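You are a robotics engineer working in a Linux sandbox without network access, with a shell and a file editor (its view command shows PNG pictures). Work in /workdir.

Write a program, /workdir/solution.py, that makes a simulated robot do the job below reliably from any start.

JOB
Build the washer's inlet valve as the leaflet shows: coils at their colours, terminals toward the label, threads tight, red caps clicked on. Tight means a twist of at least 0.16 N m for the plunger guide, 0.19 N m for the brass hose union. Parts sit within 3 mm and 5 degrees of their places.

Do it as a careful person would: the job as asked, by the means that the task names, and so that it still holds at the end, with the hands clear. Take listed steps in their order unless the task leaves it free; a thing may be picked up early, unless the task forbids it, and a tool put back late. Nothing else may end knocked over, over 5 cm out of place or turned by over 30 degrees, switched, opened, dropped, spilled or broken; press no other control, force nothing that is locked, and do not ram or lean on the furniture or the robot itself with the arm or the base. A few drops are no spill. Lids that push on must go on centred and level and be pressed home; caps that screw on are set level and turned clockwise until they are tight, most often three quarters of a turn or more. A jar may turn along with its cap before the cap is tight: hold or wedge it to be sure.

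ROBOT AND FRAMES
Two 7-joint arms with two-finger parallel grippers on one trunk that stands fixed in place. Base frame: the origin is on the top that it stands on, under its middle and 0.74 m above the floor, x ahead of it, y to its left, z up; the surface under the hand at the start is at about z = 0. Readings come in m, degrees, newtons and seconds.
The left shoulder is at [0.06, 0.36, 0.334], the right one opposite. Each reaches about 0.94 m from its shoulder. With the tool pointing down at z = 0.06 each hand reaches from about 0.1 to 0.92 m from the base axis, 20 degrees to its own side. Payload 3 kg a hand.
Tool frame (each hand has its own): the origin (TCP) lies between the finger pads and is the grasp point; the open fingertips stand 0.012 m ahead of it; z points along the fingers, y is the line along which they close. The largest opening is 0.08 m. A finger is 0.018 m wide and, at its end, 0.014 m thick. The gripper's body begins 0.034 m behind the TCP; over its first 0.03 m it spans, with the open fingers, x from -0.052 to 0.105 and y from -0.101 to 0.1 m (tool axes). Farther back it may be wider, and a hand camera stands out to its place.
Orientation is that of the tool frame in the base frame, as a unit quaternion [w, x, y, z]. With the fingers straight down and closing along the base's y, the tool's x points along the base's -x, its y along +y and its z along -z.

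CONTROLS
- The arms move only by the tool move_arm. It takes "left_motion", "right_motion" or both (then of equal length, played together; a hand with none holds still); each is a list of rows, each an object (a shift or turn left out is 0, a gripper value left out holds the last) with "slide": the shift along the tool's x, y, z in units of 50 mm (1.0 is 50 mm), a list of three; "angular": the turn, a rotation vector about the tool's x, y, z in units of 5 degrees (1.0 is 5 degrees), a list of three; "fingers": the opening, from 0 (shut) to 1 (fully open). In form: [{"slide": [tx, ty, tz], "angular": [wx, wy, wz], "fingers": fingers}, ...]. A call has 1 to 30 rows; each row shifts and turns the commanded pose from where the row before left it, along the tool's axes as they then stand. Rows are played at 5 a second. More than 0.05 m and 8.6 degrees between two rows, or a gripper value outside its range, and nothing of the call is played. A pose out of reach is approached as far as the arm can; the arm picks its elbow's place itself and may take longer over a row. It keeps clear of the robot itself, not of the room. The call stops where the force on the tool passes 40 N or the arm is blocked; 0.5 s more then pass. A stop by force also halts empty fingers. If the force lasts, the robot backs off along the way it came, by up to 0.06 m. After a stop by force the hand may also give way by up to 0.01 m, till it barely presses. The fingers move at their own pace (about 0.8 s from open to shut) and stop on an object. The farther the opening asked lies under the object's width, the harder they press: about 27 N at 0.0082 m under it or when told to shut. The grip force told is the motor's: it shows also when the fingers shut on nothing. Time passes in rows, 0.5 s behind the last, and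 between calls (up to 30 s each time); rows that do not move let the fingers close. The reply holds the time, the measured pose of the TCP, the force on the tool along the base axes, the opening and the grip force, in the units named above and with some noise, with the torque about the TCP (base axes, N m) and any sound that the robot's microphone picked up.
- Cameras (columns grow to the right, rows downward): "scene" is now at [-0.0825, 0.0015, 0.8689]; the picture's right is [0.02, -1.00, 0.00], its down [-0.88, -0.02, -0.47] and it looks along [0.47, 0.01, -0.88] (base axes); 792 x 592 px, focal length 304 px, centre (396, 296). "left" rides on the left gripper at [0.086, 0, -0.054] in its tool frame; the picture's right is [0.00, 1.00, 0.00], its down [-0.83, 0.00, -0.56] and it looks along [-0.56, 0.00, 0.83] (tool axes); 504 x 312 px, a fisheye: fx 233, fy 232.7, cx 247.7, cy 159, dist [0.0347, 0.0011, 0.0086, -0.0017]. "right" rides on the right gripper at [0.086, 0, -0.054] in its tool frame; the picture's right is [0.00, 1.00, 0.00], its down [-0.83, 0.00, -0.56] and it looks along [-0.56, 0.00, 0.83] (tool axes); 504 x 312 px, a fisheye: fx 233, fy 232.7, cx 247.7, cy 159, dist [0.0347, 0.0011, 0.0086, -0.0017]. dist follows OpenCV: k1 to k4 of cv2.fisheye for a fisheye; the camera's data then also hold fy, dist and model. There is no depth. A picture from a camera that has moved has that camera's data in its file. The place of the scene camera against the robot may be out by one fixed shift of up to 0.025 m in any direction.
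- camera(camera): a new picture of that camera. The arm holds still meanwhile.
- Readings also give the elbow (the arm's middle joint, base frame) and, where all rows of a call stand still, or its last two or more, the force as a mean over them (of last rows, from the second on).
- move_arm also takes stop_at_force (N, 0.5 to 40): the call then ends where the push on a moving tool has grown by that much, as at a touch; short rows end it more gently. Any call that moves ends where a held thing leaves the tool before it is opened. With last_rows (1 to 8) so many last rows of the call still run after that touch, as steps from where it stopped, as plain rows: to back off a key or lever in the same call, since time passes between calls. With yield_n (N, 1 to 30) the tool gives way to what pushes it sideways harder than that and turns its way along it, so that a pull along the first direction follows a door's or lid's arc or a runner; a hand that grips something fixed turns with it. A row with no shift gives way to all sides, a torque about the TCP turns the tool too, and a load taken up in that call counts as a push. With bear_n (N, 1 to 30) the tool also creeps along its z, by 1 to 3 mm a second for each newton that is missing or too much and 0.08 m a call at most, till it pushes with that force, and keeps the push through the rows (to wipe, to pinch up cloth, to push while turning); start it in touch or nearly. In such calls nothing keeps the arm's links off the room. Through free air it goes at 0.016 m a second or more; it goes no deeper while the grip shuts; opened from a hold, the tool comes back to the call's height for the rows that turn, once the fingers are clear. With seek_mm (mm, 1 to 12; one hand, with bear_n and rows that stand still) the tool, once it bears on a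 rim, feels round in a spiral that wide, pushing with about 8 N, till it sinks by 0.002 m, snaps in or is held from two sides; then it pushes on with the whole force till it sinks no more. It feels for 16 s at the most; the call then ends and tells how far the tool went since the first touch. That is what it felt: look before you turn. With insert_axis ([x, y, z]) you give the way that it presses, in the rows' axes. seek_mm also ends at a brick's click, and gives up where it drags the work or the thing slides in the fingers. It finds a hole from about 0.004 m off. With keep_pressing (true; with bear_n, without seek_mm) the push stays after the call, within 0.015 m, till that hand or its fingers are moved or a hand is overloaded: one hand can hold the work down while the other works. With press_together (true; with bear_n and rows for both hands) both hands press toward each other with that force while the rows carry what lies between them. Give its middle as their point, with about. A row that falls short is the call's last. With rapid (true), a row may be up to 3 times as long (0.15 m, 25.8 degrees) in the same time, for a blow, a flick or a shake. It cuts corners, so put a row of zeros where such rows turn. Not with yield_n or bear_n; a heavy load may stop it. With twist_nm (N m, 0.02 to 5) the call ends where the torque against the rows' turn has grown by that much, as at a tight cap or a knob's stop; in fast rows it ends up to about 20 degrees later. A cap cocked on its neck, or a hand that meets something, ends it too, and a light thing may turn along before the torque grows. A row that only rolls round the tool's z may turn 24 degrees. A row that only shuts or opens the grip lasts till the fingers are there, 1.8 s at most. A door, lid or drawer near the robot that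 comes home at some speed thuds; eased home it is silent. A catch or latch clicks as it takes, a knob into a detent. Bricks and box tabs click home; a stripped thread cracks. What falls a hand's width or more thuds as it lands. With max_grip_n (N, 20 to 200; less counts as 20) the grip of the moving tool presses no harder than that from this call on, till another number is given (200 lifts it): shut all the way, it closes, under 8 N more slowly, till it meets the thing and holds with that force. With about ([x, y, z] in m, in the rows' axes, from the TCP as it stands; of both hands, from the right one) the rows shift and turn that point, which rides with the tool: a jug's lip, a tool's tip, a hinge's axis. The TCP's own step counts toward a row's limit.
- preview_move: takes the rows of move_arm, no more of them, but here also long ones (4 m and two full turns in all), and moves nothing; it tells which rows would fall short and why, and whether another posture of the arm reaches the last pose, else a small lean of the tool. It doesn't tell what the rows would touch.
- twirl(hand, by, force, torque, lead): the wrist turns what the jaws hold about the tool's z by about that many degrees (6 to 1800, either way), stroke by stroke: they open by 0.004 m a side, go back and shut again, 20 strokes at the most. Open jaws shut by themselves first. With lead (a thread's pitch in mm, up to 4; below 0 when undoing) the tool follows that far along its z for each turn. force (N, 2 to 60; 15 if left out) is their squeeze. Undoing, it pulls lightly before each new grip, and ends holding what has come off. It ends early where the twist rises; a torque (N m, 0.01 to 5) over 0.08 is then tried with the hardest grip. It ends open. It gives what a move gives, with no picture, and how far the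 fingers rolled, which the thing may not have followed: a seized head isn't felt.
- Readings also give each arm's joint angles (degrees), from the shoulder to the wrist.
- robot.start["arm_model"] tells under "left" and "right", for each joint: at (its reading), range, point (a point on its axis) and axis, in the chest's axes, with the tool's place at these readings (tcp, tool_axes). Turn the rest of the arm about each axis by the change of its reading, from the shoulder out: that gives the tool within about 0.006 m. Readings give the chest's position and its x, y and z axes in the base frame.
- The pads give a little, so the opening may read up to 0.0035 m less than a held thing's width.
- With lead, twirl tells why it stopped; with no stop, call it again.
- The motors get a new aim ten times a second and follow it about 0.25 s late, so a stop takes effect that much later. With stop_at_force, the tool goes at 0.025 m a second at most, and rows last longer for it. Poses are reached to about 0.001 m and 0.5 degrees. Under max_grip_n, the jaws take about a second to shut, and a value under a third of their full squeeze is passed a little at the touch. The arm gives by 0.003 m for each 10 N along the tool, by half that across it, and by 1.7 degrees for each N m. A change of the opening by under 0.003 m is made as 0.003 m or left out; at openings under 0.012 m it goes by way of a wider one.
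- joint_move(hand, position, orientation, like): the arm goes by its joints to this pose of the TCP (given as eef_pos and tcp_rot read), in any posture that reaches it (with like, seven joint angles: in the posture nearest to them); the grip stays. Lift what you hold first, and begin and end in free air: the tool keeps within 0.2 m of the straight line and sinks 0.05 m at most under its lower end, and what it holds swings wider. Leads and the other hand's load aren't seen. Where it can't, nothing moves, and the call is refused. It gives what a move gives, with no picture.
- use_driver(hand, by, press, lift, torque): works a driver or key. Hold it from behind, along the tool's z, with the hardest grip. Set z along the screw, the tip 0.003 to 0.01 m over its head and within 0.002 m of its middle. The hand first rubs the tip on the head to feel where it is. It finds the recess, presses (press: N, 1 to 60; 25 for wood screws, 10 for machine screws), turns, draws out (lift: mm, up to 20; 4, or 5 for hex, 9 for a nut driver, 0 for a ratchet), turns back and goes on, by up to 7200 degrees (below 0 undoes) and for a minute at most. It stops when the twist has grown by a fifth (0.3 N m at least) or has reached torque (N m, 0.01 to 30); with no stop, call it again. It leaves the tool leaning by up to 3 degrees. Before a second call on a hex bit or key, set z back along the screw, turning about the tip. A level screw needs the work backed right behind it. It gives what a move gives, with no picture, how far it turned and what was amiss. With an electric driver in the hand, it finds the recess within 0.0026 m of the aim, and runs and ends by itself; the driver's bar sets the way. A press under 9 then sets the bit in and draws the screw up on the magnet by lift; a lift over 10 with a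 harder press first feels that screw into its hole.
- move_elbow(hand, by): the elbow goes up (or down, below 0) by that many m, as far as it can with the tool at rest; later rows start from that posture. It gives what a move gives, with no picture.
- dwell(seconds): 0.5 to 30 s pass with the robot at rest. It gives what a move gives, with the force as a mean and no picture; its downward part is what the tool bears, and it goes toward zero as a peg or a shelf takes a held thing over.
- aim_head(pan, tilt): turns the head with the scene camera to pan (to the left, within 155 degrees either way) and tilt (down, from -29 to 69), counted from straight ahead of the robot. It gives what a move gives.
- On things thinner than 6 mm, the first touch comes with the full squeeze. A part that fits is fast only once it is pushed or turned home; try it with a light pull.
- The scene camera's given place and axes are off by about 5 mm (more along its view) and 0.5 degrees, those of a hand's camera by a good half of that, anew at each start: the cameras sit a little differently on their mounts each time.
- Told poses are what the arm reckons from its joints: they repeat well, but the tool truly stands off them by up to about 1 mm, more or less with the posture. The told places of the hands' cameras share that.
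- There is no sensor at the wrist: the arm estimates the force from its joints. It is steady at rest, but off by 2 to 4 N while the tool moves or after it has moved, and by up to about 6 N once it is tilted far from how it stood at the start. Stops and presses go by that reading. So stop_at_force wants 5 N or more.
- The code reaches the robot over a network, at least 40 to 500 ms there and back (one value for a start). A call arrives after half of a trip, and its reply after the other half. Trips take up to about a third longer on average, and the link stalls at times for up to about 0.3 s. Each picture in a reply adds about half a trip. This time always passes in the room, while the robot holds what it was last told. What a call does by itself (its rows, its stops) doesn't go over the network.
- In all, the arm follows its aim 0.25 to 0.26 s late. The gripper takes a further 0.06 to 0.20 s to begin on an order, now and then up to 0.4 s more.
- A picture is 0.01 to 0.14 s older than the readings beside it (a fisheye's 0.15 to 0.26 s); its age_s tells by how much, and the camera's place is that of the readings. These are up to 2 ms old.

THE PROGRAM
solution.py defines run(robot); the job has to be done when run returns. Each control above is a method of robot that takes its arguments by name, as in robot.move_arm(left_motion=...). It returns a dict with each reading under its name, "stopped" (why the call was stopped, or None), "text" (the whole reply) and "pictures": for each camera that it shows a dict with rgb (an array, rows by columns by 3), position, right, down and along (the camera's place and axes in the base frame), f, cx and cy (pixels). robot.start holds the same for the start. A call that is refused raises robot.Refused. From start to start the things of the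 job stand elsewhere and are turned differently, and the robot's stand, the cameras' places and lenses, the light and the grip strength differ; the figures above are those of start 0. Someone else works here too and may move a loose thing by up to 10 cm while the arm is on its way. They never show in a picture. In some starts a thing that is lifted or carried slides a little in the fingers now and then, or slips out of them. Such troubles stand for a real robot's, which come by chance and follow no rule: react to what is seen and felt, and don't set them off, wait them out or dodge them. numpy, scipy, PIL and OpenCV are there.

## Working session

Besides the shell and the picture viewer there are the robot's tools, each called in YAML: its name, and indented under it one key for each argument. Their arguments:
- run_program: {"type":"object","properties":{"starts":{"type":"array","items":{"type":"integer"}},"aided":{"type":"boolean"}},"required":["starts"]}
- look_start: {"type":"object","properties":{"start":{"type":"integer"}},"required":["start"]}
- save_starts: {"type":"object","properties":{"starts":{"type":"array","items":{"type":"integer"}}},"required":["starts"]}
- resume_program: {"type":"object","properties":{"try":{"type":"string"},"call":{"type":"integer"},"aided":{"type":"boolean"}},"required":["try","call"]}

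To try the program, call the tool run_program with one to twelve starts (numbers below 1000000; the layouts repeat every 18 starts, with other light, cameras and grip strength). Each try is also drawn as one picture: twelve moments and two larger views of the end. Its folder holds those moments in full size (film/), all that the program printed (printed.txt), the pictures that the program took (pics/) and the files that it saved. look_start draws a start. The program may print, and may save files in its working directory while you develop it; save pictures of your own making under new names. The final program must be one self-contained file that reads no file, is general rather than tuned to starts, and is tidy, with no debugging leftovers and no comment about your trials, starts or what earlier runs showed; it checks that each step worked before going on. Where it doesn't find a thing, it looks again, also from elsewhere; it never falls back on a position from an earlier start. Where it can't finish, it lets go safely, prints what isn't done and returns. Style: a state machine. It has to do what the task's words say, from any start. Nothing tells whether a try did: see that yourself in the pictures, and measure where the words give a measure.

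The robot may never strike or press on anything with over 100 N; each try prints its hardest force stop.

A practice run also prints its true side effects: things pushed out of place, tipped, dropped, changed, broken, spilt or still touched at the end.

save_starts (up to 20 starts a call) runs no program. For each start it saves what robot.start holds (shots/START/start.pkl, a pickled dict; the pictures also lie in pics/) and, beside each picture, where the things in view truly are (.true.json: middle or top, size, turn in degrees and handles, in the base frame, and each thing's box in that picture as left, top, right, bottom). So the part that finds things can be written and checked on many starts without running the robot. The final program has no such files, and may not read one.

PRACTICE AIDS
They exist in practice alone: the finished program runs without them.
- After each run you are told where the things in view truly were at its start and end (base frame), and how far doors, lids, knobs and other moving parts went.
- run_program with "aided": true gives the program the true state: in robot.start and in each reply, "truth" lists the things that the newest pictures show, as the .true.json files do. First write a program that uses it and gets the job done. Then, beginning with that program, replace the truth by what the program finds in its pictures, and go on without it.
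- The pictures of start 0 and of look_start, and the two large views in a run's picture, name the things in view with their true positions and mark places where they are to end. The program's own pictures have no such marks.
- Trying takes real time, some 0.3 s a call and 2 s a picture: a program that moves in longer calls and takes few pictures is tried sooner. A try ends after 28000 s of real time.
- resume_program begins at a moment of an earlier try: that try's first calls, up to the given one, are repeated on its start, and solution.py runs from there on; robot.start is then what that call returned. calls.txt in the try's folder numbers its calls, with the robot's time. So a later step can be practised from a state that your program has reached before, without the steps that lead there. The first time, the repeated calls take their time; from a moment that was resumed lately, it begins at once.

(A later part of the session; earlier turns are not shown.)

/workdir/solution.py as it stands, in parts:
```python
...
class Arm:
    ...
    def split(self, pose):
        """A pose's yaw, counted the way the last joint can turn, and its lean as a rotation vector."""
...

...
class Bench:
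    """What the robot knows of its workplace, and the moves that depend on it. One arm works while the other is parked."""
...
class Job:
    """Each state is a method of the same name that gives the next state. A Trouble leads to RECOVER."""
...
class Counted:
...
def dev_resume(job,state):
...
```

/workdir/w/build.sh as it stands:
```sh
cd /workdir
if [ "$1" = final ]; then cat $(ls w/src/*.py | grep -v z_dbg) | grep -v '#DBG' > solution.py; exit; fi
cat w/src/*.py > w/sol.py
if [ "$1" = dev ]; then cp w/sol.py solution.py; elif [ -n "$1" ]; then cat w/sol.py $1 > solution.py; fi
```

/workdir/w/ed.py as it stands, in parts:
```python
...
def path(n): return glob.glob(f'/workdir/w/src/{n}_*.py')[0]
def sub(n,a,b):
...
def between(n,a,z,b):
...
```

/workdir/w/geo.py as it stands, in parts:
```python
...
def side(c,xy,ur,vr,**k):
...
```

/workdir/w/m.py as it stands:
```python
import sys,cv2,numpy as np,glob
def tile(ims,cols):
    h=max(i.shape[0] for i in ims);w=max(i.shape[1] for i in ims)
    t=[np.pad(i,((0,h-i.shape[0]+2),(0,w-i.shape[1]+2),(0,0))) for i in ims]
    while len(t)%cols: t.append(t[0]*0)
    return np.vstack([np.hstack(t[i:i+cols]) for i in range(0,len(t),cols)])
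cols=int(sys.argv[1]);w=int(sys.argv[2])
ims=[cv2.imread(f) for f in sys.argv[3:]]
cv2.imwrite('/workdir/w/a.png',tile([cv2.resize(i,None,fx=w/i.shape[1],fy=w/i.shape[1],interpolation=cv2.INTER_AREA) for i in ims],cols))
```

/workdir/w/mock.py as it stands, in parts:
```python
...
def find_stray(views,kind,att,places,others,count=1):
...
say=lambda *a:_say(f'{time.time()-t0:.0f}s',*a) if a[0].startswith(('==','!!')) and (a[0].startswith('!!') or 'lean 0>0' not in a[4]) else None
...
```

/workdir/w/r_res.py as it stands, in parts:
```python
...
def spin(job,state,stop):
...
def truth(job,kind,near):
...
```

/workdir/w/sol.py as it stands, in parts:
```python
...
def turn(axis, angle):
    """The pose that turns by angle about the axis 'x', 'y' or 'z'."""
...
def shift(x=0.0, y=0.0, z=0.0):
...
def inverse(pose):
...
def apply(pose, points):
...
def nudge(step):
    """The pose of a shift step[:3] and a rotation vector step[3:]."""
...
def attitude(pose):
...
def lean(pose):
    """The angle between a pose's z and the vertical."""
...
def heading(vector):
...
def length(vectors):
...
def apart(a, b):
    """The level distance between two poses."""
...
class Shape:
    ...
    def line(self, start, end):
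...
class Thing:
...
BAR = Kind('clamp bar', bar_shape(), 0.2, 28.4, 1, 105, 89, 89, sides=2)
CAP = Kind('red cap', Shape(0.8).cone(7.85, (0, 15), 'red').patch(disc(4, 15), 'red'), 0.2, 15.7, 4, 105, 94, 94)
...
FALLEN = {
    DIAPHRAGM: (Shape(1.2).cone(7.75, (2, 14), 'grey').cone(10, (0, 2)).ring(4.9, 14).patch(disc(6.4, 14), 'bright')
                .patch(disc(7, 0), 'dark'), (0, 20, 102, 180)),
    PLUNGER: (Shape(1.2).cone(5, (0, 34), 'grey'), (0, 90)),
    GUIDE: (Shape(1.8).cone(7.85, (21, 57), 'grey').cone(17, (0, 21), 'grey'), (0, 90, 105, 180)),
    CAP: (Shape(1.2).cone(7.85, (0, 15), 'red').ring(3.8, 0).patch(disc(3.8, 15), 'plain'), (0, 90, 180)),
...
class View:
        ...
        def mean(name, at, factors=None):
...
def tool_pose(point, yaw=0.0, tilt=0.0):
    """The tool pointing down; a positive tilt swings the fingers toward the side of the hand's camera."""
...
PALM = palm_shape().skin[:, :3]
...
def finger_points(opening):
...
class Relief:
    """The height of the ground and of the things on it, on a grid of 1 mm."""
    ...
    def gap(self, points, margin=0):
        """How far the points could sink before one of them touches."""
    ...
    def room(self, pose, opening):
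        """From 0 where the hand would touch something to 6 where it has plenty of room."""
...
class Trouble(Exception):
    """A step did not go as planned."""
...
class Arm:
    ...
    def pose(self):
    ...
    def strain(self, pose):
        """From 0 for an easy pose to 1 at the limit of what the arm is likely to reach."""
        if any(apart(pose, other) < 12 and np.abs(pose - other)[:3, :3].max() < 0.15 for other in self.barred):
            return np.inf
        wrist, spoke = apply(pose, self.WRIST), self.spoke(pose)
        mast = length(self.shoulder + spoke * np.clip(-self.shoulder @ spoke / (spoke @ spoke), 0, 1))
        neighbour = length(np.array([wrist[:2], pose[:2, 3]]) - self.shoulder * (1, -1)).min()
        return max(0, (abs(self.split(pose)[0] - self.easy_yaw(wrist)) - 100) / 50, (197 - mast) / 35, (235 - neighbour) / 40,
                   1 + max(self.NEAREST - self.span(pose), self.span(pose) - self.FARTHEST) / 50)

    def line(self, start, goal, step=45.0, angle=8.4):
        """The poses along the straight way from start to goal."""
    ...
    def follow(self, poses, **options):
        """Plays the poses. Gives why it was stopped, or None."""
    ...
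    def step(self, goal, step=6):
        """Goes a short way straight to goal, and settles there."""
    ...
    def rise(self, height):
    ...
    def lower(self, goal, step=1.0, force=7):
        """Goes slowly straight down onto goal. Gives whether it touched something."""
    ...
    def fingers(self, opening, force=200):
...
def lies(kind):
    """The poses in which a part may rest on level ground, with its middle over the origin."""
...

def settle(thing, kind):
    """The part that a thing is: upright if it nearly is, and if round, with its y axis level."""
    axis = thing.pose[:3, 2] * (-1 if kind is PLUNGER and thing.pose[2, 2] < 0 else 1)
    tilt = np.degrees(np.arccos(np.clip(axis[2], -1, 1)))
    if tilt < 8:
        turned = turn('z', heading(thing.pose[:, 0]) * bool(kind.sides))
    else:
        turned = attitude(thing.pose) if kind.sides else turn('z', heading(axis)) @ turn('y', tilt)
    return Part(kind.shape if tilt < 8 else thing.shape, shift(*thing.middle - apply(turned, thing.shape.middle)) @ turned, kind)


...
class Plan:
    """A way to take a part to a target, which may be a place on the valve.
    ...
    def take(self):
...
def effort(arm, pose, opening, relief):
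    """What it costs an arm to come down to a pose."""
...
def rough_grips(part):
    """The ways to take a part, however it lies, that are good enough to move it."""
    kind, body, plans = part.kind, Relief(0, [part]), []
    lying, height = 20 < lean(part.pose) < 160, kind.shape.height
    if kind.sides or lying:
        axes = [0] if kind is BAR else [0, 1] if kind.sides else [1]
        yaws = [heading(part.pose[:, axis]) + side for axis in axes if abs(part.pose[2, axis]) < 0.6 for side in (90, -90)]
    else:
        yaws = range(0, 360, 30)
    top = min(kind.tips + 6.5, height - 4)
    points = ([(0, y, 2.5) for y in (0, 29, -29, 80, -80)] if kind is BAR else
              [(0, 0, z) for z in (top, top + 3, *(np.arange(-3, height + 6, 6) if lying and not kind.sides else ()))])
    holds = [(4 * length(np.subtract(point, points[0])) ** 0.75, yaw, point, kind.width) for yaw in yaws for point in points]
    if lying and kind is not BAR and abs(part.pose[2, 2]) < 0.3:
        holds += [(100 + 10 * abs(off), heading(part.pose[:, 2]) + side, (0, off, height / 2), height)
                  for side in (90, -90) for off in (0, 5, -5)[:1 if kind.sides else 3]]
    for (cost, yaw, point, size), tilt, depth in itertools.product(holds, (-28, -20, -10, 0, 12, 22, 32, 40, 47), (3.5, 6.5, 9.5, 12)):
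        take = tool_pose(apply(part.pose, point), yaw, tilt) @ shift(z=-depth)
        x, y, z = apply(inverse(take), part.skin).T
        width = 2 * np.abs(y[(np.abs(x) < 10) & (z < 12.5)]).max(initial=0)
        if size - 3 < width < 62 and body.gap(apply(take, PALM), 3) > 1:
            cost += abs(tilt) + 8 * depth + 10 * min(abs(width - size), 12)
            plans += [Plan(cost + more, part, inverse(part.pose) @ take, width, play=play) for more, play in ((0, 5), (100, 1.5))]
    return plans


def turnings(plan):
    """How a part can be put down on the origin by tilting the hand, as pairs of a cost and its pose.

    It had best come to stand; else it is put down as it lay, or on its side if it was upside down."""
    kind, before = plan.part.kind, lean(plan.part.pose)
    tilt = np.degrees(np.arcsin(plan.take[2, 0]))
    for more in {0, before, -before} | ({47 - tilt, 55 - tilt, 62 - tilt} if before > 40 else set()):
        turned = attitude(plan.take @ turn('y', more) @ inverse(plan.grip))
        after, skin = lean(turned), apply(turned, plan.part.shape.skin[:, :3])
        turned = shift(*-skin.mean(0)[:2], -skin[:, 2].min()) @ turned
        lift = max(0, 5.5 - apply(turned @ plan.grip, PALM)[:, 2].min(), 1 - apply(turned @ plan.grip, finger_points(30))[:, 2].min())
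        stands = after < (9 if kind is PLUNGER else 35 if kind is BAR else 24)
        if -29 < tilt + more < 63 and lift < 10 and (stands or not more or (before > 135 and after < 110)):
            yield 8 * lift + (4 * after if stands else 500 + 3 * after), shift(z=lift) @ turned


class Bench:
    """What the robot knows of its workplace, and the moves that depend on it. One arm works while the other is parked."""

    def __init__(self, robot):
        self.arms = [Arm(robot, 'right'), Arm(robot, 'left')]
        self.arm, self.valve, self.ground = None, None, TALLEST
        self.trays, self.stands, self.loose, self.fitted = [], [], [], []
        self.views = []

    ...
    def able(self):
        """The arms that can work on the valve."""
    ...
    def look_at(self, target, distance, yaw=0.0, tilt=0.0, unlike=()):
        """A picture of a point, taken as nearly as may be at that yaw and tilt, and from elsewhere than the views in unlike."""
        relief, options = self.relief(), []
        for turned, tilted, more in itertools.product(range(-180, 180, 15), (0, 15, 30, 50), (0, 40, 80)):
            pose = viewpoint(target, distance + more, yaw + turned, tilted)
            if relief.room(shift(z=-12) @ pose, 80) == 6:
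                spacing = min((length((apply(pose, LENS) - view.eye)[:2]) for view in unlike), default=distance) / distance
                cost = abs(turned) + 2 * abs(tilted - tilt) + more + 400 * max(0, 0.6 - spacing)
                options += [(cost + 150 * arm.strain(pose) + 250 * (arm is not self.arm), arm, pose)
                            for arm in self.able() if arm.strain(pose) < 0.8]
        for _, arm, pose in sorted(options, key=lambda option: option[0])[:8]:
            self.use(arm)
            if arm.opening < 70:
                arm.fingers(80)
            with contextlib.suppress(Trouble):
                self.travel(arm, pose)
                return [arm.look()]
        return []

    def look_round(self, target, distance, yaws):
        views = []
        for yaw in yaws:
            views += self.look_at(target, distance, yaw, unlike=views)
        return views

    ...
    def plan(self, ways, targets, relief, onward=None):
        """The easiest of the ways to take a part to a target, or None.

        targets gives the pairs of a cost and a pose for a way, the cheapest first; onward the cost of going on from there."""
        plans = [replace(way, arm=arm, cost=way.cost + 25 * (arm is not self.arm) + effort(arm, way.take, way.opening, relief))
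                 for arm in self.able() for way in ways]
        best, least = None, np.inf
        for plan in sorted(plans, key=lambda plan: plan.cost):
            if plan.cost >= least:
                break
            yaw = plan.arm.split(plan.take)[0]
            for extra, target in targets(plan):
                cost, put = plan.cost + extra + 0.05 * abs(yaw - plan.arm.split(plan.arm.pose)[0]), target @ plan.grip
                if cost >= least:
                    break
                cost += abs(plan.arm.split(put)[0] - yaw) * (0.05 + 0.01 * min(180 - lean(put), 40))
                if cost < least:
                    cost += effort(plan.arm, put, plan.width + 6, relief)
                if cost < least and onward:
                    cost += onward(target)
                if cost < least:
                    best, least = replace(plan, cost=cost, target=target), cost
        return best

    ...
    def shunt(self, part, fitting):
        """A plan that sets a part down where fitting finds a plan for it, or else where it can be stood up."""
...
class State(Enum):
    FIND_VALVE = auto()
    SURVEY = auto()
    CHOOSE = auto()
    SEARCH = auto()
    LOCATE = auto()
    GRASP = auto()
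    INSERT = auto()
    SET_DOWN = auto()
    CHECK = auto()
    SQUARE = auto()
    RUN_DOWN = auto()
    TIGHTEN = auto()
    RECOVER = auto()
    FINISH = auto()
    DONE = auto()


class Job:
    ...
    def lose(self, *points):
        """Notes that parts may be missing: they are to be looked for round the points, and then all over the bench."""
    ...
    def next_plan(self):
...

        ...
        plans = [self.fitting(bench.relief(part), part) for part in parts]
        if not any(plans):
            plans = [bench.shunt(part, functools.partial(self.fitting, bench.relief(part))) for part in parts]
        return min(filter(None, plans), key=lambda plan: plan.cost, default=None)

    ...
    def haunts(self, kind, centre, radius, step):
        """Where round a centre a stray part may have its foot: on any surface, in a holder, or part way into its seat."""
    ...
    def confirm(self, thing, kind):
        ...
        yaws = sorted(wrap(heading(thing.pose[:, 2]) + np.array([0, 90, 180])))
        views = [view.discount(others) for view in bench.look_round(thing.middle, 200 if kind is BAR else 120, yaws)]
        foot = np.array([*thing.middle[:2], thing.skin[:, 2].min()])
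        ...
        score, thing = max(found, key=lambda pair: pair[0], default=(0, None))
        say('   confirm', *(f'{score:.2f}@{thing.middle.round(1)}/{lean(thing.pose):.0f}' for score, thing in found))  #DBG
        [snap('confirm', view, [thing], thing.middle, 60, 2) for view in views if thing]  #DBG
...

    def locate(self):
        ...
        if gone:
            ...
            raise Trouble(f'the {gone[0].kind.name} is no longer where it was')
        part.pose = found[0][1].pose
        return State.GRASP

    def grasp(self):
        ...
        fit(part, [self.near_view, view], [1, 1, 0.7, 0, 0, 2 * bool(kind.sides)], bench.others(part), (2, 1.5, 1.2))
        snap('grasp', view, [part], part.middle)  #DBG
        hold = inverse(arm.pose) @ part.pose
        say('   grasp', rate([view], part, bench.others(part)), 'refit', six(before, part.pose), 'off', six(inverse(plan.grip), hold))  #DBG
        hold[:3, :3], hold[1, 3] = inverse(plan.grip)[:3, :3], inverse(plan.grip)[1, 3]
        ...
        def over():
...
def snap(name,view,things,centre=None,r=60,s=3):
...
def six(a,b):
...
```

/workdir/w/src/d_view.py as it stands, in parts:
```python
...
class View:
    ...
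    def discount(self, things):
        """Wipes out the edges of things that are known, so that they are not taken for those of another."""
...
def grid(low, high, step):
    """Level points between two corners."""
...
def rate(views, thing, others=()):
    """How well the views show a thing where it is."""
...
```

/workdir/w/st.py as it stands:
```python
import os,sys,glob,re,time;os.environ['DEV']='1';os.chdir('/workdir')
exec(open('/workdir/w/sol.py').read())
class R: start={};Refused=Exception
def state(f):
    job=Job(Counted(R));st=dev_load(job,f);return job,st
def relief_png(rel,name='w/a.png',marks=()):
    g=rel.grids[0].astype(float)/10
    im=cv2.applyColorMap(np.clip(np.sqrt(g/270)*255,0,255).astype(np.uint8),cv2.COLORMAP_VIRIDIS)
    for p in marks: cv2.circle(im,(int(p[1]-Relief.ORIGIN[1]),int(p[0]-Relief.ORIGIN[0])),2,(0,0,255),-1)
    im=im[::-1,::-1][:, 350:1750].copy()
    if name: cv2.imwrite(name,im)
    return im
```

View /workdir/w/a.png

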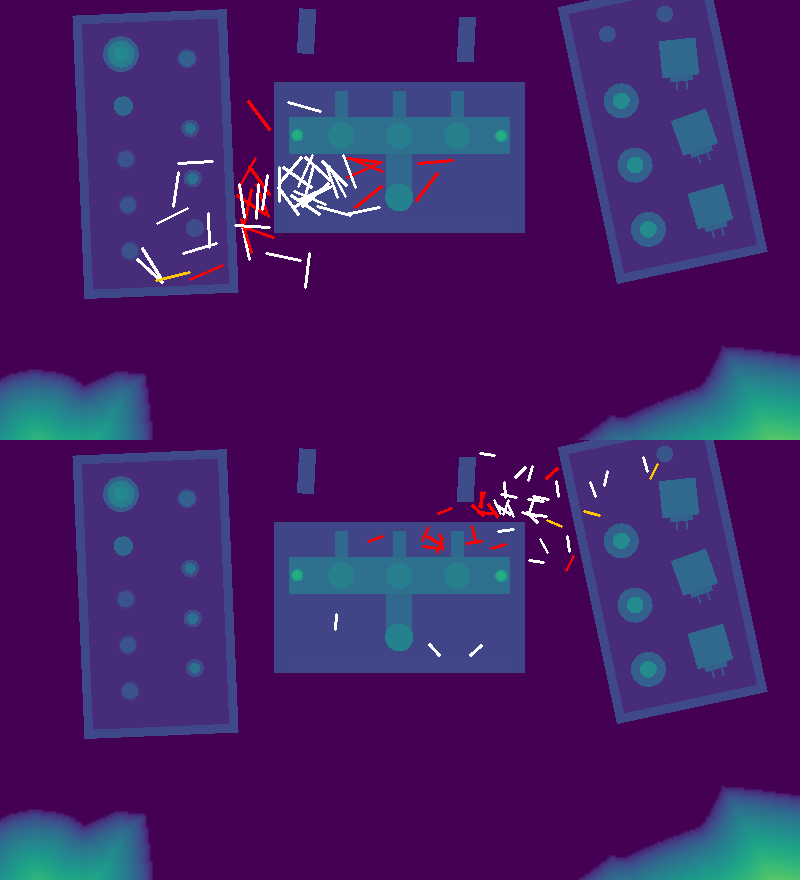

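```bash
cd /workdir/w; cat ed.py; python3 - <<'E'
from ed import *
# end-to-end grips farther off the middle
sub('h',"for off in (0, 5, -5)[:1 if kind.sides else 3]]","for off in (0, 4, -4, 7.5, -7.5)[:1 if kind.sides else 5]]")
# standing up
between('h','def turnings(plan):','class Bench:','''def unsteadiness(kind, tilt, drop):
    """From 0 for a part that is let go upright on the ground to 1 for one that would just fall over."""
    skin, weight = kind.shape.skin, 0.42 * kind.shape.height
    foot = np.abs(skin[skin[:, 2] < 0.1, :2]).max(0).min()
    return 1.2 * tilt / min(heading((weight, foot)), 45) + drop / (1.5 * (np.hypot(foot, weight) - weight) + 1)


def turnings(plan):
    """How a part can be put down on the origin by tilting the hand, as pairs of a cost and its pose.

    It had best come to stand; else it is put down as it lay, or on its side if it was upside down."""
    kind, before = plan.part.kind, lean(plan.part.pose)
    tilt = np.degrees(np.arcsin(plan.take[2, 0]))
    for more in {0, before, -before} | ({47 - tilt, 55 - tilt, 62 - tilt} if before > 40 else set()):
        turned = attitude(plan.take @ turn('y', more) @ inverse(plan.grip))
        after, skin = lean(turned), apply(turned, plan.part.shape.skin[:, :3])
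        turned = shift(*-skin.mean(0)[:2], -skin[:, 2].min()) @ turned
        lift = max(0, 5.5 - apply(turned @ plan.grip, PALM)[:, 2].min(), 1 - apply(turned @ plan.grip, finger_points(30))[:, 2].min())
        risk = unsteadiness(kind, after, lift)
        if -29 < tilt + more < 63 and lift < 10 and (risk < 1.2 or (after > 40 and not more) or (before > 135 and 40 < after < 110)):
            yield 8 * lift + (300 * risk ** 2 if risk < 1.2 else 700 + 3 * after), shift(z=lift) @ turned


''')
# arm limits
sub('f',"""        if any(apart(pose, other) < 12 and np.abs(pose - other)[:3, :3].max() < 0.15 for other in self.barred):
            return np.inf
        wrist, spoke = apply(pose, self.WRIST), self.spoke(pose)
""","""        if any(np.abs(pose - other)[:3, :3].max() < 0.15 and apart(pose, other) < 12 + 1.2 * (180 - lean(other)) for other in self.barred):
            return np.inf
        wrist, spoke = apply(pose, self.WRIST), self.spoke(pose)
        inward = np.degrees(np.arcsin(-pose[:2, 2] @ spoke / length(spoke)))
""")
sub('f',"""(235 - neighbour) / 40,
                   1 + max(""","""(235 - neighbour) / 40,
                   (inward - 25) / 25, 1 + max(""")
E
cd ..; bash w/build.sh; cat > w/t35.py <<'E'
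exec(open('/workdir/w/st.py').read())
for k in FALLEN: print(k.name,[round(unsteadiness(k,a,l),2) for a,l in ((15,0),(7,0),(0,3),(15,3),(0,9))])
E
python3 w/t35.py; timeout 400 python3 -u w/t34.py runs/043_start24/st_50.pkl plunger "red cap"
```

```text
import glob
def path(n): return glob.glob(f'/workdir/w/src/{n}_*.py')[0]
def sub(n,a,b):
    f=path(n);s=open(f).read()
    if s.count(a)!=1: print('FAILED',n,s.count(a),repr(a[:70]));return
    open(f,'w').write(s.replace(a,b))
def tail(n,a,b):
    f=path(n);s=open(f).read();open(f,'w').write(s[:s.index(a)]+b)
def between(n,a,z,b):
    f=path(n);s=open(f).read();i=s.index(a);j=s.index(z,i+1);open(f,'w').write(s[:i]+b+s[j:])
diaphragm [np.float64(0.4), np.float64(0.19), np.float64(0.32), np.float64(0.72), np.float64(0.95)]
plunger [np.float64(0.95), np.float64(0.44), np.float64(1.35), np.float64(2.3), np.float64(4.04)]
plunger guide [np.float64(0.51), np.float64(0.24), np.float64(0.33), np.float64(0.84), np.float64(0.99)]
red cap [np.float64(0.4), np.float64(0.19), np.float64(0.46), np.float64(0.86), np.float64(1.37)]
flow limiter [np.float64(0.44), np.float64(0.2), np.float64(0.49), np.float64(0.93), np.float64(1.46)]
strainer [np.float64(0.53), np.float64(0.25), np.float64(0.81), np.float64(1.34), np.float64(2.43)]
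hose union [np.float64(0.49), np.float64(0.23), np.float64(0.31), np.float64(0.81), np.float64(0.94)]
clamp bar [np.float64(0.4), np.float64(0.19), np.float64(0.15), np.float64(0.55), np.float64(0.46)]
blue coil [np.float64(0.4), np.float64(0.19), np.float64(0.19), np.float64(0.59), np.float64(0.56)]
yellow coil [np.float64(0.4), np.float64(0.19), np.float64(0.19), np.float64(0.59), np.float64(0.56)]
green coil [np.float64(0.4), np.float64(0.19), np.float64(0.19), np.float64(0.59), np.float64(0.56)]
plunger [37  0 13]
red cap [31  3 16]
```

```bash
cd /workdir/w; python3 - <<'E'
from ed import *
sub('h','''def unsteadiness(kind''','''def touches(part):
    """The ways to put the shut fingertips on top of a part."""
    top, yaw = (*part.middle[:2], part.skin[:, 2].max() + 12), heading(part.pose[:, 1])
    return [Plan(2 * np.hypot(x, y), part, inverse(part.pose) @ tool_pose(top, yaw + turned) @ shift(x, y), 0, play=0)
            for turned in range(0, 360, 30) for x in (0, 6.5, -6.5) for y in (0, 11, -11)]


def unsteadiness(kind''')
s=open(path('h')).read()
open(path('h'),'w').write(s+'''
    def drag(self, part):
        """A plan that draws a wedged part along under the fingertips, to where they can take it. It may roll half as far."""
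        relief, grips = self.relief(part), sorted(rough_grips(part), key=lambda way: way.cost)[:120]
        floor, yaw = min(relief.gap(part.skin), 0) - 1, heading(part.pose[:, 1])

        @functools.lru_cache(maxsize=None)
        def move(turned, distance):
            return shift(*distance * turn('z', yaw + turned)[:3, 0])

        @functools.lru_cache(maxsize=None)
        def frees(turned, distance):
            return (all(relief.gap(apply(move(turned, along), part.skin)) > floor for along in range(4, distance + 1, 4))
                    and any(effort(arm, move(turned, distance) @ way.take, way.opening, relief) < 200
                            for way in grips for arm in self.able()))

        def targets(plan):
            return [(distance + 150 * (not frees(turned, distance // 2)), move(turned, distance) @ part.pose)
                    for turned in range(0, 360, 30) for distance in (16, 32, 48, 80) if frees(turned, distance)
                    and all(relief.room(move(turned, along) @ plan.take, 0) for along in range(4, distance + 1, 4))]

        return self.plan(touches(part), lambda plan: sorted(targets(plan), key=lambda pair: pair[0]), relief)
''')
sub('h',"cost += effort(plan.arm, put, plan.width + 6, relief)\n                if cost < least and onward","cost += effort(plan.arm, put, min(plan.width + 6, plan.opening), relief)\n                if cost < least and onward")
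sub('i',"""        return min(filter(None, plans), key=lambda plan: plan.cost, default=None)""","""        if not any(plans):
            plans = [bench.drag(part) for part in parts]
        return min(filter(None, plans), key=lambda plan: plan.cost, default=None)""")
sub('i',"""A part that can't be fitted as it is taken is set down elsewhere first.\"\"\"""","""A part that can't be fitted as it is taken is set down elsewhere first, and one that
        can't be taken is drawn out of its corner.\"\"\"""")
sub('i',"    GRASP = auto()\n","    DRAG = auto()\n    GRASP = auto()\n")
sub('i','''        part.pose = found[0][1].pose
        return State.GRASP
''','''        plan.target = plan.target if plan.width else shift(*(found[0][1].pose - part.pose)[:2, 3]) @ plan.target
        part.pose = found[0][1].pose
        return State.GRASP if plan.width else State.DRAG

    def drag(self):
        """Puts the shut fingertips on the part and draws it along. It is then looked for anew."""
        plan, arm = self.plan, self.arm
        arm.fingers(0)
        arm.step(shift(z=15) @ plan.take)
        self.bench.loose.remove(plan.part)
        self.lose(plan.target[:3, 3])
        arm.lower(shift(z=-2) @ plan.take)
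        say('   drag', six(plan.take, arm.pose), arm.reading['stopped'], arm.reading[arm.side + '_wrist_force'])  #DBG
        pressed = shift(z=-1) @ arm.pose
        arm.follow([pressed, *arm.line(pressed, shift(*(plan.target - plan.part.pose)[:2, 3]) @ pressed, 2)], stop_at_force=20)
        say('   drag', six(plan.take, arm.pose), arm.reading['stopped'], arm.reading[arm.side + '_wrist_force'])  #DBG
        arm.rise(50)
        return State.CHOOSE
''')
# the two ends of a lying part
sub('i','''        hold = inverse(arm.pose) @ part.pose
''','''        if kind is CAP and not part.upright and rate([view], reverse(part)) > 1.1 * rate([view], part):
            part.pose = reverse(part).pose
            raise Trouble('the cap lies the other way round')
        hold = inverse(arm.pose) @ part.pose
''')
sub('i',"""        snap('grasp', view, [part], part.middle)  #DBG
""","""        snap('grasp', view, [part], part.middle)  #DBG
        say('   ends', rate([view], part), rate([view], reverse(part))) if not part.upright else None  #DBG
""")
sub('g','''def settle(thing, kind):''','''def reverse(thing):
    """A round thing with its ends swapped."""
    return Thing(thing.shape, thing.pose @ shift(z=thing.shape.height) @ turn('y', 180))


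def propped(thing):
    """The poses of a thing if it rests on something with one side."""
    middle = shift(*thing.middle)
    return [shift(z=abs(tilt) * thing.shape.height / 120) @ middle @ nudge([0, 0, 0, *tilt * turn('z', yaw)[:3, 0]]) @ inverse(middle) @ thing.pose
            for yaw in heading(thing.pose[:, 1]) + np.arange(0, 180, 45) for tilt in (-24, -12, 12, 24)]


def settle(thing, kind):''')
between('i','''        views = [view.discount(others) for view in bench.look_round(thing.middle, 200 if''','''        say('   confirm',''','''        views = [view.discount(others) for view in bench.look_round(thing.middle, 200 if kind is BAR else 120, yaws, -20)]
        foot = np.array([*thing.middle[:2], thing.skin[:, 2].min()])
        places = np.vstack([foot + grid((-3, -3), (3, 3), 1), self.haunts(kind, foot, 6, 1)])
        groups = [[shift(*-foot) @ end.pose] for end in (thing, reverse(thing))[:2 if kind.shape.cones else 1]]
        groups += [list(group) for _, group in itertools.groupby(lies(kind), lambda pose: round(lean(pose)))]
        found = [pair for group in groups for pair in find_stray(views, kind, group, places, others)]
        for _, thing in sorted(found, key=lambda pair: -pair[0])[:2]:
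            found += [(0.9 * score, thing) for score, thing in find_stray(views, kind, propped(thing), grid((-3, -3), (3, 3), 1), others)]
        score, thing = max(found, key=lambda pair: pair[0], default=(0, None))
''')
sub('h',"""    def look_round(self, target, distance, yaws):
        views = []
        for yaw in yaws:
            views += self.look_at(target, distance, yaw, unlike=views)""","""    def look_round(self, target, distance, yaws, tilt=0.0):
        views = []
        for yaw in yaws:
            views += self.look_at(target, distance, yaw, tilt, views)""")
sub('h',"(0, 15, 30, 50), (0, 40, 80)","(-20, 0, 15, 30, 50), (0, 40, 80)")
E
grep -n "def spot" -A16 src/d_view.py | head -5; sed -n 1,60p mock.py
```

```text
275:def spot(views, shape, attitudes, places, count=1, others=(), twins=(np.eye(4),), spread=None):
276-    """The likeliest poses of a shape that stands at one of the places, as pairs of a score and a thing.
277-
278-    twins are the turns of the shape that leave it looking nearly the same."""
279-    scores = np.array([scan(views, shape, turned, places, others) for turned in attitudes])
exec(open('/workdir/w/st.py').read())
import faulthandler;faulthandler.dump_traceback_later(1000)
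import pickle
S=pickle.load(open('shots/4/start.pkl','rb'))
class Fake:
    class Refused(Exception): pass
    def __init__(s): s.start=S;s.r=dict(S);s.r['stopped']=None;s.r['heard']='snap'
    def pose(s,h):
        w,x,y,z=s.r[h+'_tcp_rot'];p=shift(*np.array(s.r[h+'_eef_pos'])*1000);p[:3,:3]=Rotation.from_quat([x,y,z,w]).as_matrix();return p
    def move_arm(s,**k):
        s.r=dict(s.r);s.r['stopped']='the torque grew' if 'twist_nm' in k else None
        for h in('left','right'):
            for row in k.get(h+'_motion',[]):
                assert length(row.get('slide',[0]))<=1.001 and length(row.get('angular',[0]))<=(1.72 if length(row.get('angular',[0,0])[:2])>1e-3 else 4.8),row
                p=s.pose(h)@nudge([*np.array(row.get('slide',[0,0,0]))*50,*np.array(row.get('angular',[0,0,0]))*5])
                s.r[h+'_eef_pos']=p[:3,3]/1000;x,y,z,w=Rotation.from_matrix(p[:3,:3]).as_quat();s.r[h+'_tcp_rot']=[w,x,y,z]
                if 'fingers' in row:
                    o=row['fingers']*80;W=J.plan.width if J.plan else 0;s.r[h+'_gripper_width']=max(o,W)/1000;s.r[h+'_grasp_force']=20*(o<W)
        return s.r
    def preview_move(s,**k): return {'every row is in reach':1,'text':''}
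    def dwell(s,**k): return s.r
    def joint_move(s,**k): return s.r
    def camera(s,camera):
        p=dict(S['pictures'][camera]);T=s.pose(camera);p['position']=apply(T,LENS)/1000
        for k,v in(('right',[0,1,0]),('down',[-.83,0,-.56]),('along',[-.56,0,.83])): p[k]=T[:3,:3]@v
        return {'pictures':{camera:p}}
F=Fake();J=Job(Counted(F));dev_load(J,sys.argv[1])
for a in J.bench.arms:
    a.reading=F.r
    if a.mount is None: a.mount=np.eye(4);a.valve=J.bench.valve.pose
J.__dict__.update(leads=[],mirages=[],tries=0,resume=State.CHOOSE)
dev_save=lambda *a:None;snap=lambda *a,**k:None;dev_resume=lambda j,s:State.CHOOSE
_spot,_stray=spot,find_stray;TRUE={}
def spot(views,shape,att,places,count=1,others=(),twins=(np.eye(4),),spread=None):
    _spot(views,shape,att[:2],places[::9],1,others,twins,spread);return [(0.9,Thing(shape,shift(*places.mean(0))@att[0]))]
def find_stray(views,kind,att,places,others,count=1):
    _spot(views,FALLEN[kind][0],att[:2],places[::9],1,others,spread=(2,2,2,5,5,8));return [(0.9,Thing(FALLEN[kind][0],TRUE[kind]))]
rate_edges=lambda *a:0.9;fit=lambda *a,**k:None;fit_height=lambda *a:None;is_gone=lambda *a:False
_sd=Job.set_down
def sd(self):
    s=_sd(self);p=self.plan.part;TRUE[p.kind]=p.pose if lean(p.pose)>40 else shift(*p.pose[:2,3])@turn('z',heading(p.pose[:,1])-90);return s
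Job.set_down=sd
drops=dict(x.split(':') for x in sys.argv[2:]);_carry=Job.carry
def carry(self,t):
    k=self.plan.part.kind
    if k.name in drops:
        x,y,tilt,yaw=eval(drops.pop(k.name));p=np.array([x,y,0.]);p[2]=Relief(0,[J.bench.valve,*J.bench.trays]).height(p)
        TRUE[k]=shift(*p)@turn('z',yaw)@min(lies(k),key=lambda q:abs(lean(q)-tilt));raise Dropped('mock')
    _carry(self,t)
Job.carry=carry
_say=say;t0=time.time()
say=lambda *a:_say(f'{time.time()-t0:.0f}s',*a) if a[0].startswith(('==','!!')) and (a[0].startswith('!!') or 'lean 0>0' not in a[4]) else None
J.run()
```

```bash
cd /workdir/w; python3 - <<'E'
from ed import *
sub('i','''        plan.target = plan.target if plan.width else shift(*(found[0][1].pose - part.pose)[:2, 3]) @ plan.target
''','')
E
cd ..; bash w/build.sh; for r in 046_start0 046_start7 046_start6; do echo $r; grep -v preview runs/$r/log.txt | grep -E '^(####|==|!!|\[|dropped|   confirm|   TRUTH)' | cut -c1-230 | tail -22; done; cat w/t31.py
```

```text
046_start0
#### test diaphragm
== [50] diaphragm t96 right cost 3 at [369.3 260.3   4. ] lean 0>0 yaw 15>60 tilt -0>-0 aside 0 to [364.4 -57.4  46. ] q3 6.40
dropped at [368.4 173.1  62.4]
[66]
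[67]
   confirm 0.76@[349.1 170.   11. ]/0 0.35@[351.5 168.6  11.7]/175 0.76@[349.1 169.9  11. ]/1 0.64@[350.2 171.3  11.5]/17 0.27@[348.5 166.3  11.8]/104 0.35@[350.7 168.2  10.8]/178
   TRUTH [(array([349., 170.,  11.]), 87.0, 0), (array([325., 269.,  11.]), 78.0, 0), (array([280., 278.,  11.]), 78.0, 0)]
== [87] diaphragm t208 right cost 95 at [349.1 170.    4. ] lean 0>0 yaw 150>150 tilt -0>-0 aside 0 to [224.6   0.9   0. ] q3 36.90
== [106] diaphragm t236 right cost 1 at [225.2   1.4   0. ] lean 0>0 yaw 135>120 tilt -0>-0 aside 0 to [364.4 -57.4  46. ] q3 47.20
#### result diaphragm LOCATE 217s
#### test plunger
== [107] plunger t236 right cost 1 at [383.3 189.8   4. ] lean 0>0 yaw 135>135 tilt -0>-0 aside 0 to [364.6   0.6  51. ] q3 47.20
dropped at [382.2 165.5  69.6]
[123]
[124]
   confirm 0.62@[391.1 169.2   8.6]/92 0.64@[391.1 169.2   8.6]/88 0.27@[395.3 165.5  20.9]/4 0.65@[391.1 169.4   8.9]/91
   TRUTH [(array([391., 169.,   9.]), -122.0, 90), (array([335., 199.,  21.]), 78.0, 0), (array([286., 209.,  21.]), 78.0, 0)]
#### result plunger FINISH 69s
046_start7
   TRUTH [(array([330., 117.,  17.]), 83.0, 90), (array([249., 190.,  21.]), 90.0, 0), (array([199., 190.,  21.]), 90.0, 0)]
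#### result plunger FINISH 64s
#### test flow limiter
== [84] flow limiter t13 right cost 28 at [324.5 256.1   4. ] lean 0>0 yaw 15>15 tilt -0>-0 aside 0 to [302.5  -0.7  36. ] q3 -16.70
dropped at [310.7 101.  128.6]
[122]
[123]
   confirm 0.43@[301.7  23.5  22. ]/88 0.49@[301.9  23.6  22. ]/87 0.33@[301.1  23.9  24. ]/6 0.27@[301.7  23.5  25.8]/59 0.49@[301.8  23.7  21.9]/87 0.37@[301.4  23.9  23.7]/178
   TRUTH [(array([302.,  24.,  21.]), -82.0, 89)]
== [142] flow limiter t341 right cost 911 at [314.2  25.3  21.4] lean 87>87 yaw 98>150 tilt -0>-0 aside 0 to [230.3   9.3   9.1] q3 48.80
!! GRASP: the fingers met something on their way down
[150]
== [151] flow limiter t215 left cost 1024 at [316.6  19.4  21.4] lean 87>87 yaw -82>-30 tilt -0>-0 aside 0 to [230.3   9.3   9.1] q3 1.90
[175]
   confirm 0.36@[223.7  -1.9  10. ]/89 0.46@[223.7  -1.9  10.1]/91 0.14@[220.2  -3.8  12.5]/2 0.32@[222.2  -1.   14.4]/62 0.46@[223.6  -1.9  10. ]/91 0.15@[223.1   3.8  11.4]/178
   TRUTH [(array([224.,  -1.,   9.]), -27.0, 89)]
== [196] flow limiter t368 right cost 190 at [229.4   9.2  10.2] lean 91>8 yaw 62>60 tilt -28>55 aside 0 to [205.3  60.6   1.2] q3 14.80
[220]
   confirm 0.67@[208.7  60.5  13.7]/0 0.30@[209.9  60.5  12.4]/175 0.67@[208.7  60.5  13.7]/0 0.31@[208.8  60.9  13.1]/56 0.19@[207.   63.6   9. ]/90 0.33@[207.3  60.1  12.6]/175
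   TRUTH [(array([208.,  61.,  13.]), 26.0, 0)]
== [240] flow limiter t590 right cost 21 at [208.7  60.5   1.2] lean 0>0 yaw 105>105 tilt -0>-0 aside 0 to [302.5  -0.7  36. ] q3 120.60
#### result flow limiter LOCATE 357s
046_start6
[501]
   confirm 0.45@[209.9  -5.9  13.9]/104 0.04@[214.9  -3.   14.5]/75 0.06@[205.8  -3.8  29.1]/1 0.24@[209.1  -5.9  15.2]/92 0.37@[209.6  -6.6  13.3]/104 0.02@[213.1  -2.9  27.5]/179
   TRUTH [(array([210.,  -6.,  14.]), -106.0, 104), (array([ 270., -249.,   33.]), 102.0, 0), (array([ 335., -235.,   33.]), 102.0, 0)]
== [520] plunger guide t297 left cost 238 at [186.1   8.   20.9] lean 104>22 yaw -210>-240 tilt -20>62 aside 0 to [200.7   7.2   6.4] q3 -0.80
== [527] plunger guide t297 left cost 221 at [186.1   8.   20.9] lean 104>22 yaw -210>-240 tilt -20>62 aside 0 to [220.7   7.2   6.4] q3 -0.80
== [529] plunger guide t297 left cost 222 at [186.1   8.   20.9] lean 104>22 yaw -210>-240 tilt -20>62 aside 0 to [220.7 -12.8   6.4] q3 -0.80
== [531] plunger guide t297 left cost 227 at [186.1   8.   20.9] lean 104>22 yaw -210>-240 tilt -20>62 aside 0 to [220.7  27.2   6.4] q3 -0.80
== [533] plunger guide t297 left cost 227 at [186.1   8.   20.9] lean 104>22 yaw -210>-240 tilt -20>62 aside 0 to [200.7  27.2   6.4] q3 -0.80
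== [535] plunger guide t297 left cost 232 at [186.1   8.   20.9] lean 104>22 yaw -210>-240 tilt -20>62 aside 0 to [220.7 -32.8   6.4] q3 -0.80
== [537] plunger guide t297 left cost 232 at [186.1   8.   20.9] lean 104>22 yaw -210>-240 tilt -20>62 aside 0 to [200.7 -12.8   6.4] q3 -0.80
!! SET_DOWN: the left hand does not reach there
[552]
[559]
   confirm 0.44@[209.9  -6.1  14.7]/105 0.06@[214.5  -9.3  15. ]/73 0.10@[207.5  -5.9  28.2]/2 0.31@[210.7  -7.1  16.7]/92 0.44@[209.9  -6.1  14.6]/105 0.04@[206.6  -3.7  28.3]/180
   TRUTH [(array([ 270., -249.,   33.]), 102.0, 0), (array([ 335., -235.,   33.]), 102.0, 0), (array([210.,  -6.,  15.]), -103.0, 105)]
== [580] plunger guide t1293 left cost 240 at [186.6   8.4  22.1] lean 105>23 yaw -212>-240 tilt -20>62 aside 0 to [220.6  47.5   6.6] q3 45.80
== [585] plunger guide t1304 left cost 246 at [186.6   8.4  22.1] lean 105>23 yaw -212>-240 tilt -20>62 aside 0 to [180.6   7.5   6.6] q3 0.70
[604]
   confirm 0.30@[179.4  10.3  28. ]/0 0.08@[173.9   9.2  28.8]/180 0.31@[179.2  10.3  28. ]/0 0.07@[183.3   8.1  16.2]/89 0.06@[179.6  16.6  15.3]/105 0.07@[178.    8.1  27.5]/179
   TRUTH [(array([ 270., -249.,   33.]), 102.0, 0), (array([ 335., -235.,   33.]), 102.0, 0), (array([179.,  11.,  29.]), 161.0, 0)]
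== [629] plunger guide t1424 left cost 29 at [179.2  10.3  -0.5] lean 0>0 yaw -195>-195 tilt -0>-0 aside 0 to [365.   -0.1  49. ] q3 22.80
#### result plunger guide LOCATE 507s
exec(open('/workdir/w/st.py').read())
import cProfile,pstats
J,_=state(sys.argv[1]);b=J.bench
for a in b.arms:
    if a.mount is None: a.mount=np.eye(4)
b.loose=[p for p in b.loose if p.kind is not BAR]
for spec in sys.argv[2:]:
    name,v=spec.split(':');x,y,tilt,yaw=eval(v)
    old=[p for p in b.loose if p.kind.name==name][0];k=old.kind;b.loose.remove(old)
    z=Relief(0,[b.valve,*b.trays]).height(np.array([x,y,0.]))
    pose=shift(x,y,z)@turn('z',yaw)@min(lies(k),key=lambda q:abs(lean(q)-tilt))
    for i in range(4):
        part=settle(Thing(FALLEN[k][0],pose),k);b.loose.append(part);t0=time.time()
        p=J.fitting(b.relief(part),part) or b.shunt(part,functools.partial(J.fitting,b.relief(part)))
        b.loose.remove(part)
        if not p: print(spec,'NO PLAN',f'{time.time()-t0:.0f}s');break
        print(spec,f'{time.time()-t0:.0f}s',p.arm.side,f'cost {p.cost:.0f} w {p.width:.0f} lean {lean(p.part.pose):.0f}>{lean(p.target):.0f} yaw {p.arm.split(p.take)[0]:.0f}>{p.arm.split(p.target @ p.grip)[0]:.0f} tilt {np.degrees(np.arcsin(p.take[2, 0])):.0f}>{np.degrees(np.arcsin((p.target @ p.grip)[2, 0])):.0f} to', p.target[:3, 3],flush=True)
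        if p.place: break
        pose=p.target
        if lean(pose)<40: pose=shift(*pose[:2,3])@turn('z',heading(pose[:,1])-90)
        else: pose=shift(z=-Thing(FALLEN[k][0],pose).skin[:,2].min())@pose
    b.loose.append(old)
```

```bash
cd /workdir; ls runs/046_start0/st_* runs/046_start7/st_* runs/046_start6/st_* | sort -t_ -k2,2 -k3n | xargs -n1 basename | tr '\n' ' '; grep -v preview runs/046_start7/log.txt | grep -E '^(####|==|!!|\[|dropped|   confirm|   TRUTH)' | cut -c1-230 | head -8; grep -v preview runs/046_start6/log.txt | grep -E '^(####|==|!!|\[|dropped|   confirm|   TRUTH)' | cut -c1-200 | head -12; ls w/*.py | tr '\n' ' '
```

```text
st_50.pkl st_66.pkl st_67.pkl st_87.pkl st_106.pkl st_107.pkl st_123.pkl st_124.pkl st_144.pkl st_47.pkl st_63.pkl st_83.pkl st_97.pkl st_98.pkl st_119.pkl st_161.pkl st_180.pkl st_200.pkl st_220.pkl st_239.pkl st_258.pkl st_279.pkl st_299.pkl st_319.pkl st_338.pkl st_358.pkl st_447.pkl st_463.pkl st_482.pkl st_501.pkl st_520.pkl st_552.pkl st_559.pkl st_580.pkl st_604.pkl st_629.pkl st_47.pkl st_64.pkl st_65.pkl st_84.pkl st_122.pkl st_123.pkl st_142.pkl st_150.pkl st_151.pkl st_175.pkl st_196.pkl st_220.pkl st_240.pkl #### test plunger
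== [47] plunger t95 left cost 28 at [299.6 189.6   4. ] lean 0>0 yaw -45>-45 tilt 12>12 aside 0 to [364.6 -58.7  51. ] q3 38.00
dropped at [344.   19.9  88.9]
[64]
[65]
   confirm 0.61@[330.1 115.7  16.8]/91 0.61@[330.1 115.7  16.8]/89 0.14@[327.3 115.6  28.5]/2 0.60@[330.1 115.7  17. ]/91
   TRUTH [(array([330., 117.,  17.]), 83.0, 90), (array([249., 190.,  21.]), 90.0, 0), (array([199., 190.,  21.]), 90.0, 0)]
#### result plunger FINISH 64s
#### test red cap
== [47] red cap t105 left cost 11 at [ 486.7 -264.4    4. ] lean 0>0 yaw 0>-0 tilt -0>-0 aside 0 to [365.  101.9  94. ] q3 132.60
dropped at [ 445.4 -147.   152.8]
[63]
[63]
   confirm 0.36@[ 464.6 -150.8    8.1]/87 0.40@[ 464.3 -150.6    8.6]/92 0.37@[ 464.2 -151.8    7.2]/7 0.40@[ 464.3 -150.5    8.5]/91 0.28@[ 464.2 -151.7    7.2]/173
   TRUTH [(array([ 464., -150.,    8.]), -147.0, 88), (array([ 466., -208.,   12.]), 102.0, 0)]
== [83] red cap t196 left cost 373 at [ 468.2 -157.     8.9] lean 92>20 yaw -59>-60 tilt -10>62 aside 0 to [166.4 -22.6  11.1] q3 145.10
!! SET_DOWN: the part slipped out of the fingers
[97]
[98]
   confirm 0.42@[250.2 -90.7   8. ]/176 0.17@[250.2 -90.7   8.1]/4 0.17@[250.2 -90.8   8.1]/3 0.30@[249.9 -90.8   7.2]/88 0.42@[250.2 -90.6   8. ]/176
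w/ba0.py w/dev.py w/drops.py w/dry.py w/e_fall.py w/ed.py w/geo.py w/lib0.py w/lib1.py w/m.py w/mech.py w/mock.py w/mock2.py w/mont.py w/r_coil.py w/r_data.py w/r_drop.py w/r_exp.py w/r_res.py w/r_servo.py w/sol.py w/st.py w/t1.py w/t10.py w/t11.py w/t12.py w/t13.py w/t14.py w/t2.py w/t20.py w/t21.py w/t22.py w/t3.py w/t30.py w/t31.py w/t32.py w/t33.py w/t34.py w/t35.py w/t4.py w/t5.py w/t6.py w/t7.py w/t8.py w/t9.py 
```

```bash
cd /workdir; cat > w/r_go.py <<'E'
import re as _re
exec(open('/workdir/w/r_res.py').read().split('def run(')[0])
def run(robot):
    robot=Counted(robot);job=Job(robot);state=dev_resume(job,None);t0=_os.times()[4]
    if FORCE:
        sh=Bench.shunt;cnt=[0]
        def once_none(*a):
            cnt[0]+=1
            return None if cnt[0]==1 else sh(*a)
        Bench.shunt=once_none
    kind=job.steps[0][0].kind
    while state not in (State.DONE,State.FINISH):
        was=state;n=[0]
        def once(s): n[0]+=1;return n[0]>1
        state=spin(job,state,once)
        if was is State.SEARCH: truth(job,kind,job.arm.pose[:3,3])
        if state is State.LOCATE and job.plan.place: break
        if _os.times()[4]-t0>620: break
    say('#### result',state.name,f'{_os.times()[4]-t0:.0f}s')
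E
cat > w/go.sh <<'E'
cd /workdir; bash w/build.sh w/r_go.py; echo "RESUME='/workdir/runs/$1/st_$2.pkl';FORCE=${3:-0}" >> solution.py
E
cat > w/lg.sh <<'E'
grep -v preview /workdir/runs/$1/log.txt | grep -E '^(####|==|!!|dropped|   confirm|   TRUTH|   drag|   ends|   met|   STOP|   go)' | awk '{k=substr($0,1,2)} k=="=="&&p=="=="{n++;next} {if(n)print "   (+"n" plans)";n=0;p=k;print}' | cut -c1-${2:-220}
E
bash w/go.sh 046_start0 144 1
```

```text
(no output)
```

resume_program:
  try: "046_start0"
  call: 144
  aided: true

```text
start 0: the program ran to its end; ended at 329 s after 2 calls; force stops 0; side effects: none; picture: runs/047_start0/film.png
truly, at the start (base frame, m): rubber diaphragm middle [0.28, 0.278, 0.011], turned 78.0 degrees; steel plunger middle [0.286, 0.209, 0.021], turned 78.0 degrees; blue coil middle [0.334, -0.267, 0.017], turned -90.0 degrees; rubber diaphragm middle [0.325, 0.269, 0.011], turned 78.0 degrees; steel plunger middle [0.335, 0.199, 0.021], turned 78.0 degrees; yellow coil middle [0.41, -0.275, 0.017], turned -104.0 degrees; rubber diaphragm middle [0.37, 0.26, 0.011], turned 78.0 degrees; steel plunger middle [0.384, 0.189, 0.021], turned 78.0 degrees; green coil middle [0.259, -0.256, 0.017], turned -94.0 degrees; clamp bar middle [0.482, -0.001, 0.017], turned -87.0 degrees; flow limiter middle [0.422, 0.249, 0.017], turned 78.0 degrees; mesh strainer middle [0.453, 0.175, 0.015], turned 78.0 degrees; plunger guide middle [0.264, -0.191, 0.033], turned 82.0 degrees; plunger guide middle [0.329, -0.199, 0.033], turned 82.0 degrees; plunger guide middle [0.395, -0.208, 0.033], turned 82.0 degrees; push cap middle [0.462, -0.217, 0.012], turned 82.0 degrees
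truly, at the end (base frame, m): rubber diaphragm middle [0.28, 0.278, 0.011], turned 78.0 degrees; steel plunger middle [0.286, 0.209, 0.021], turned 78.0 degrees; blue coil middle [0.334, -0.267, 0.017], turned -90.0 degrees; rubber diaphragm middle [0.325, 0.269, 0.011], turned 78.0 degrees; steel plunger middle [0.335, 0.199, 0.021], turned 78.0 degrees; yellow coil middle [0.41, -0.275, 0.017], turned -104.0 degrees; rubber diaphragm middle [0.226, 0.001, 0.007], turned 82.0 degrees; steel plunger middle [0.391, 0.169, 0.009], turned -122.0 degrees; green coil middle [0.259, -0.256, 0.017], turned -94.0 degrees; clamp bar middle [0.482, -0.001, 0.017], turned -87.0 degrees; flow limiter middle [0.422, 0.249, 0.017], turned 78.0 degrees; mesh strainer middle [0.452, 0.175, 0.015], turned 78.0 degrees; plunger guide middle [0.264, -0.191, 0.033], turned 82.0 degrees; plunger guide middle [0.329, -0.199, 0.033], turned 82.0 degrees; plunger guide middle [0.384, -0.233, 0.033], turned 82.0 degrees; push cap middle [0.462, -0.217, 0.012], turned 82.0 degrees
The next part is not found or can not be taken.
```

```bash
cd /workdir; cat > w/t36.py <<'E'
exec(open('/workdir/w/st.py').read())
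J,_=state(sys.argv[1]);b=J.bench
for a in b.arms:
    if a.mount is None: a.mount=np.eye(4)
part=b.loose[-1];rel=b.relief(part);print(part.kind.name,part.middle,rel.gap(part.skin))
t0=time.time();p=b.shunt(part,functools.partial(J.fitting,rel));print('shunt',p and (p.cost,p.width,p.play,lean(p.target)),time.time()-t0)
t0=time.time();p=b.drag(part);print('drag',p and (p.cost,(p.target-part.pose)[:2,3]),time.time()-t0)
print(sum(rel.room(w.take,0)>0 for w in touches(part)))
im=relief_png(b.relief(),None);c=part.middle;x,y=int(2099-(c[1]-Relief.ORIGIN[1]))-350,int(799-(c[0]-Relief.ORIGIN[0]))
cv2.imwrite('w/a.png',cv2.resize(im[y-70:y+70,x-70:x+70],None,fx=4,fy=4,interpolation=0))
E
python3 w/t36.py runs/046_start0/st_144.pkl; cp w/a.png w/b.png; python3 w/m.py 4 300 w/b.png $(ls runs/046_start0/dbg_*confirm* | tail -3)
```

```text
plunger [391.1 169.4   8.9] -6.596093914050589
shunt None 2.420804262161255
drag None 0.8571426868438721
30
```

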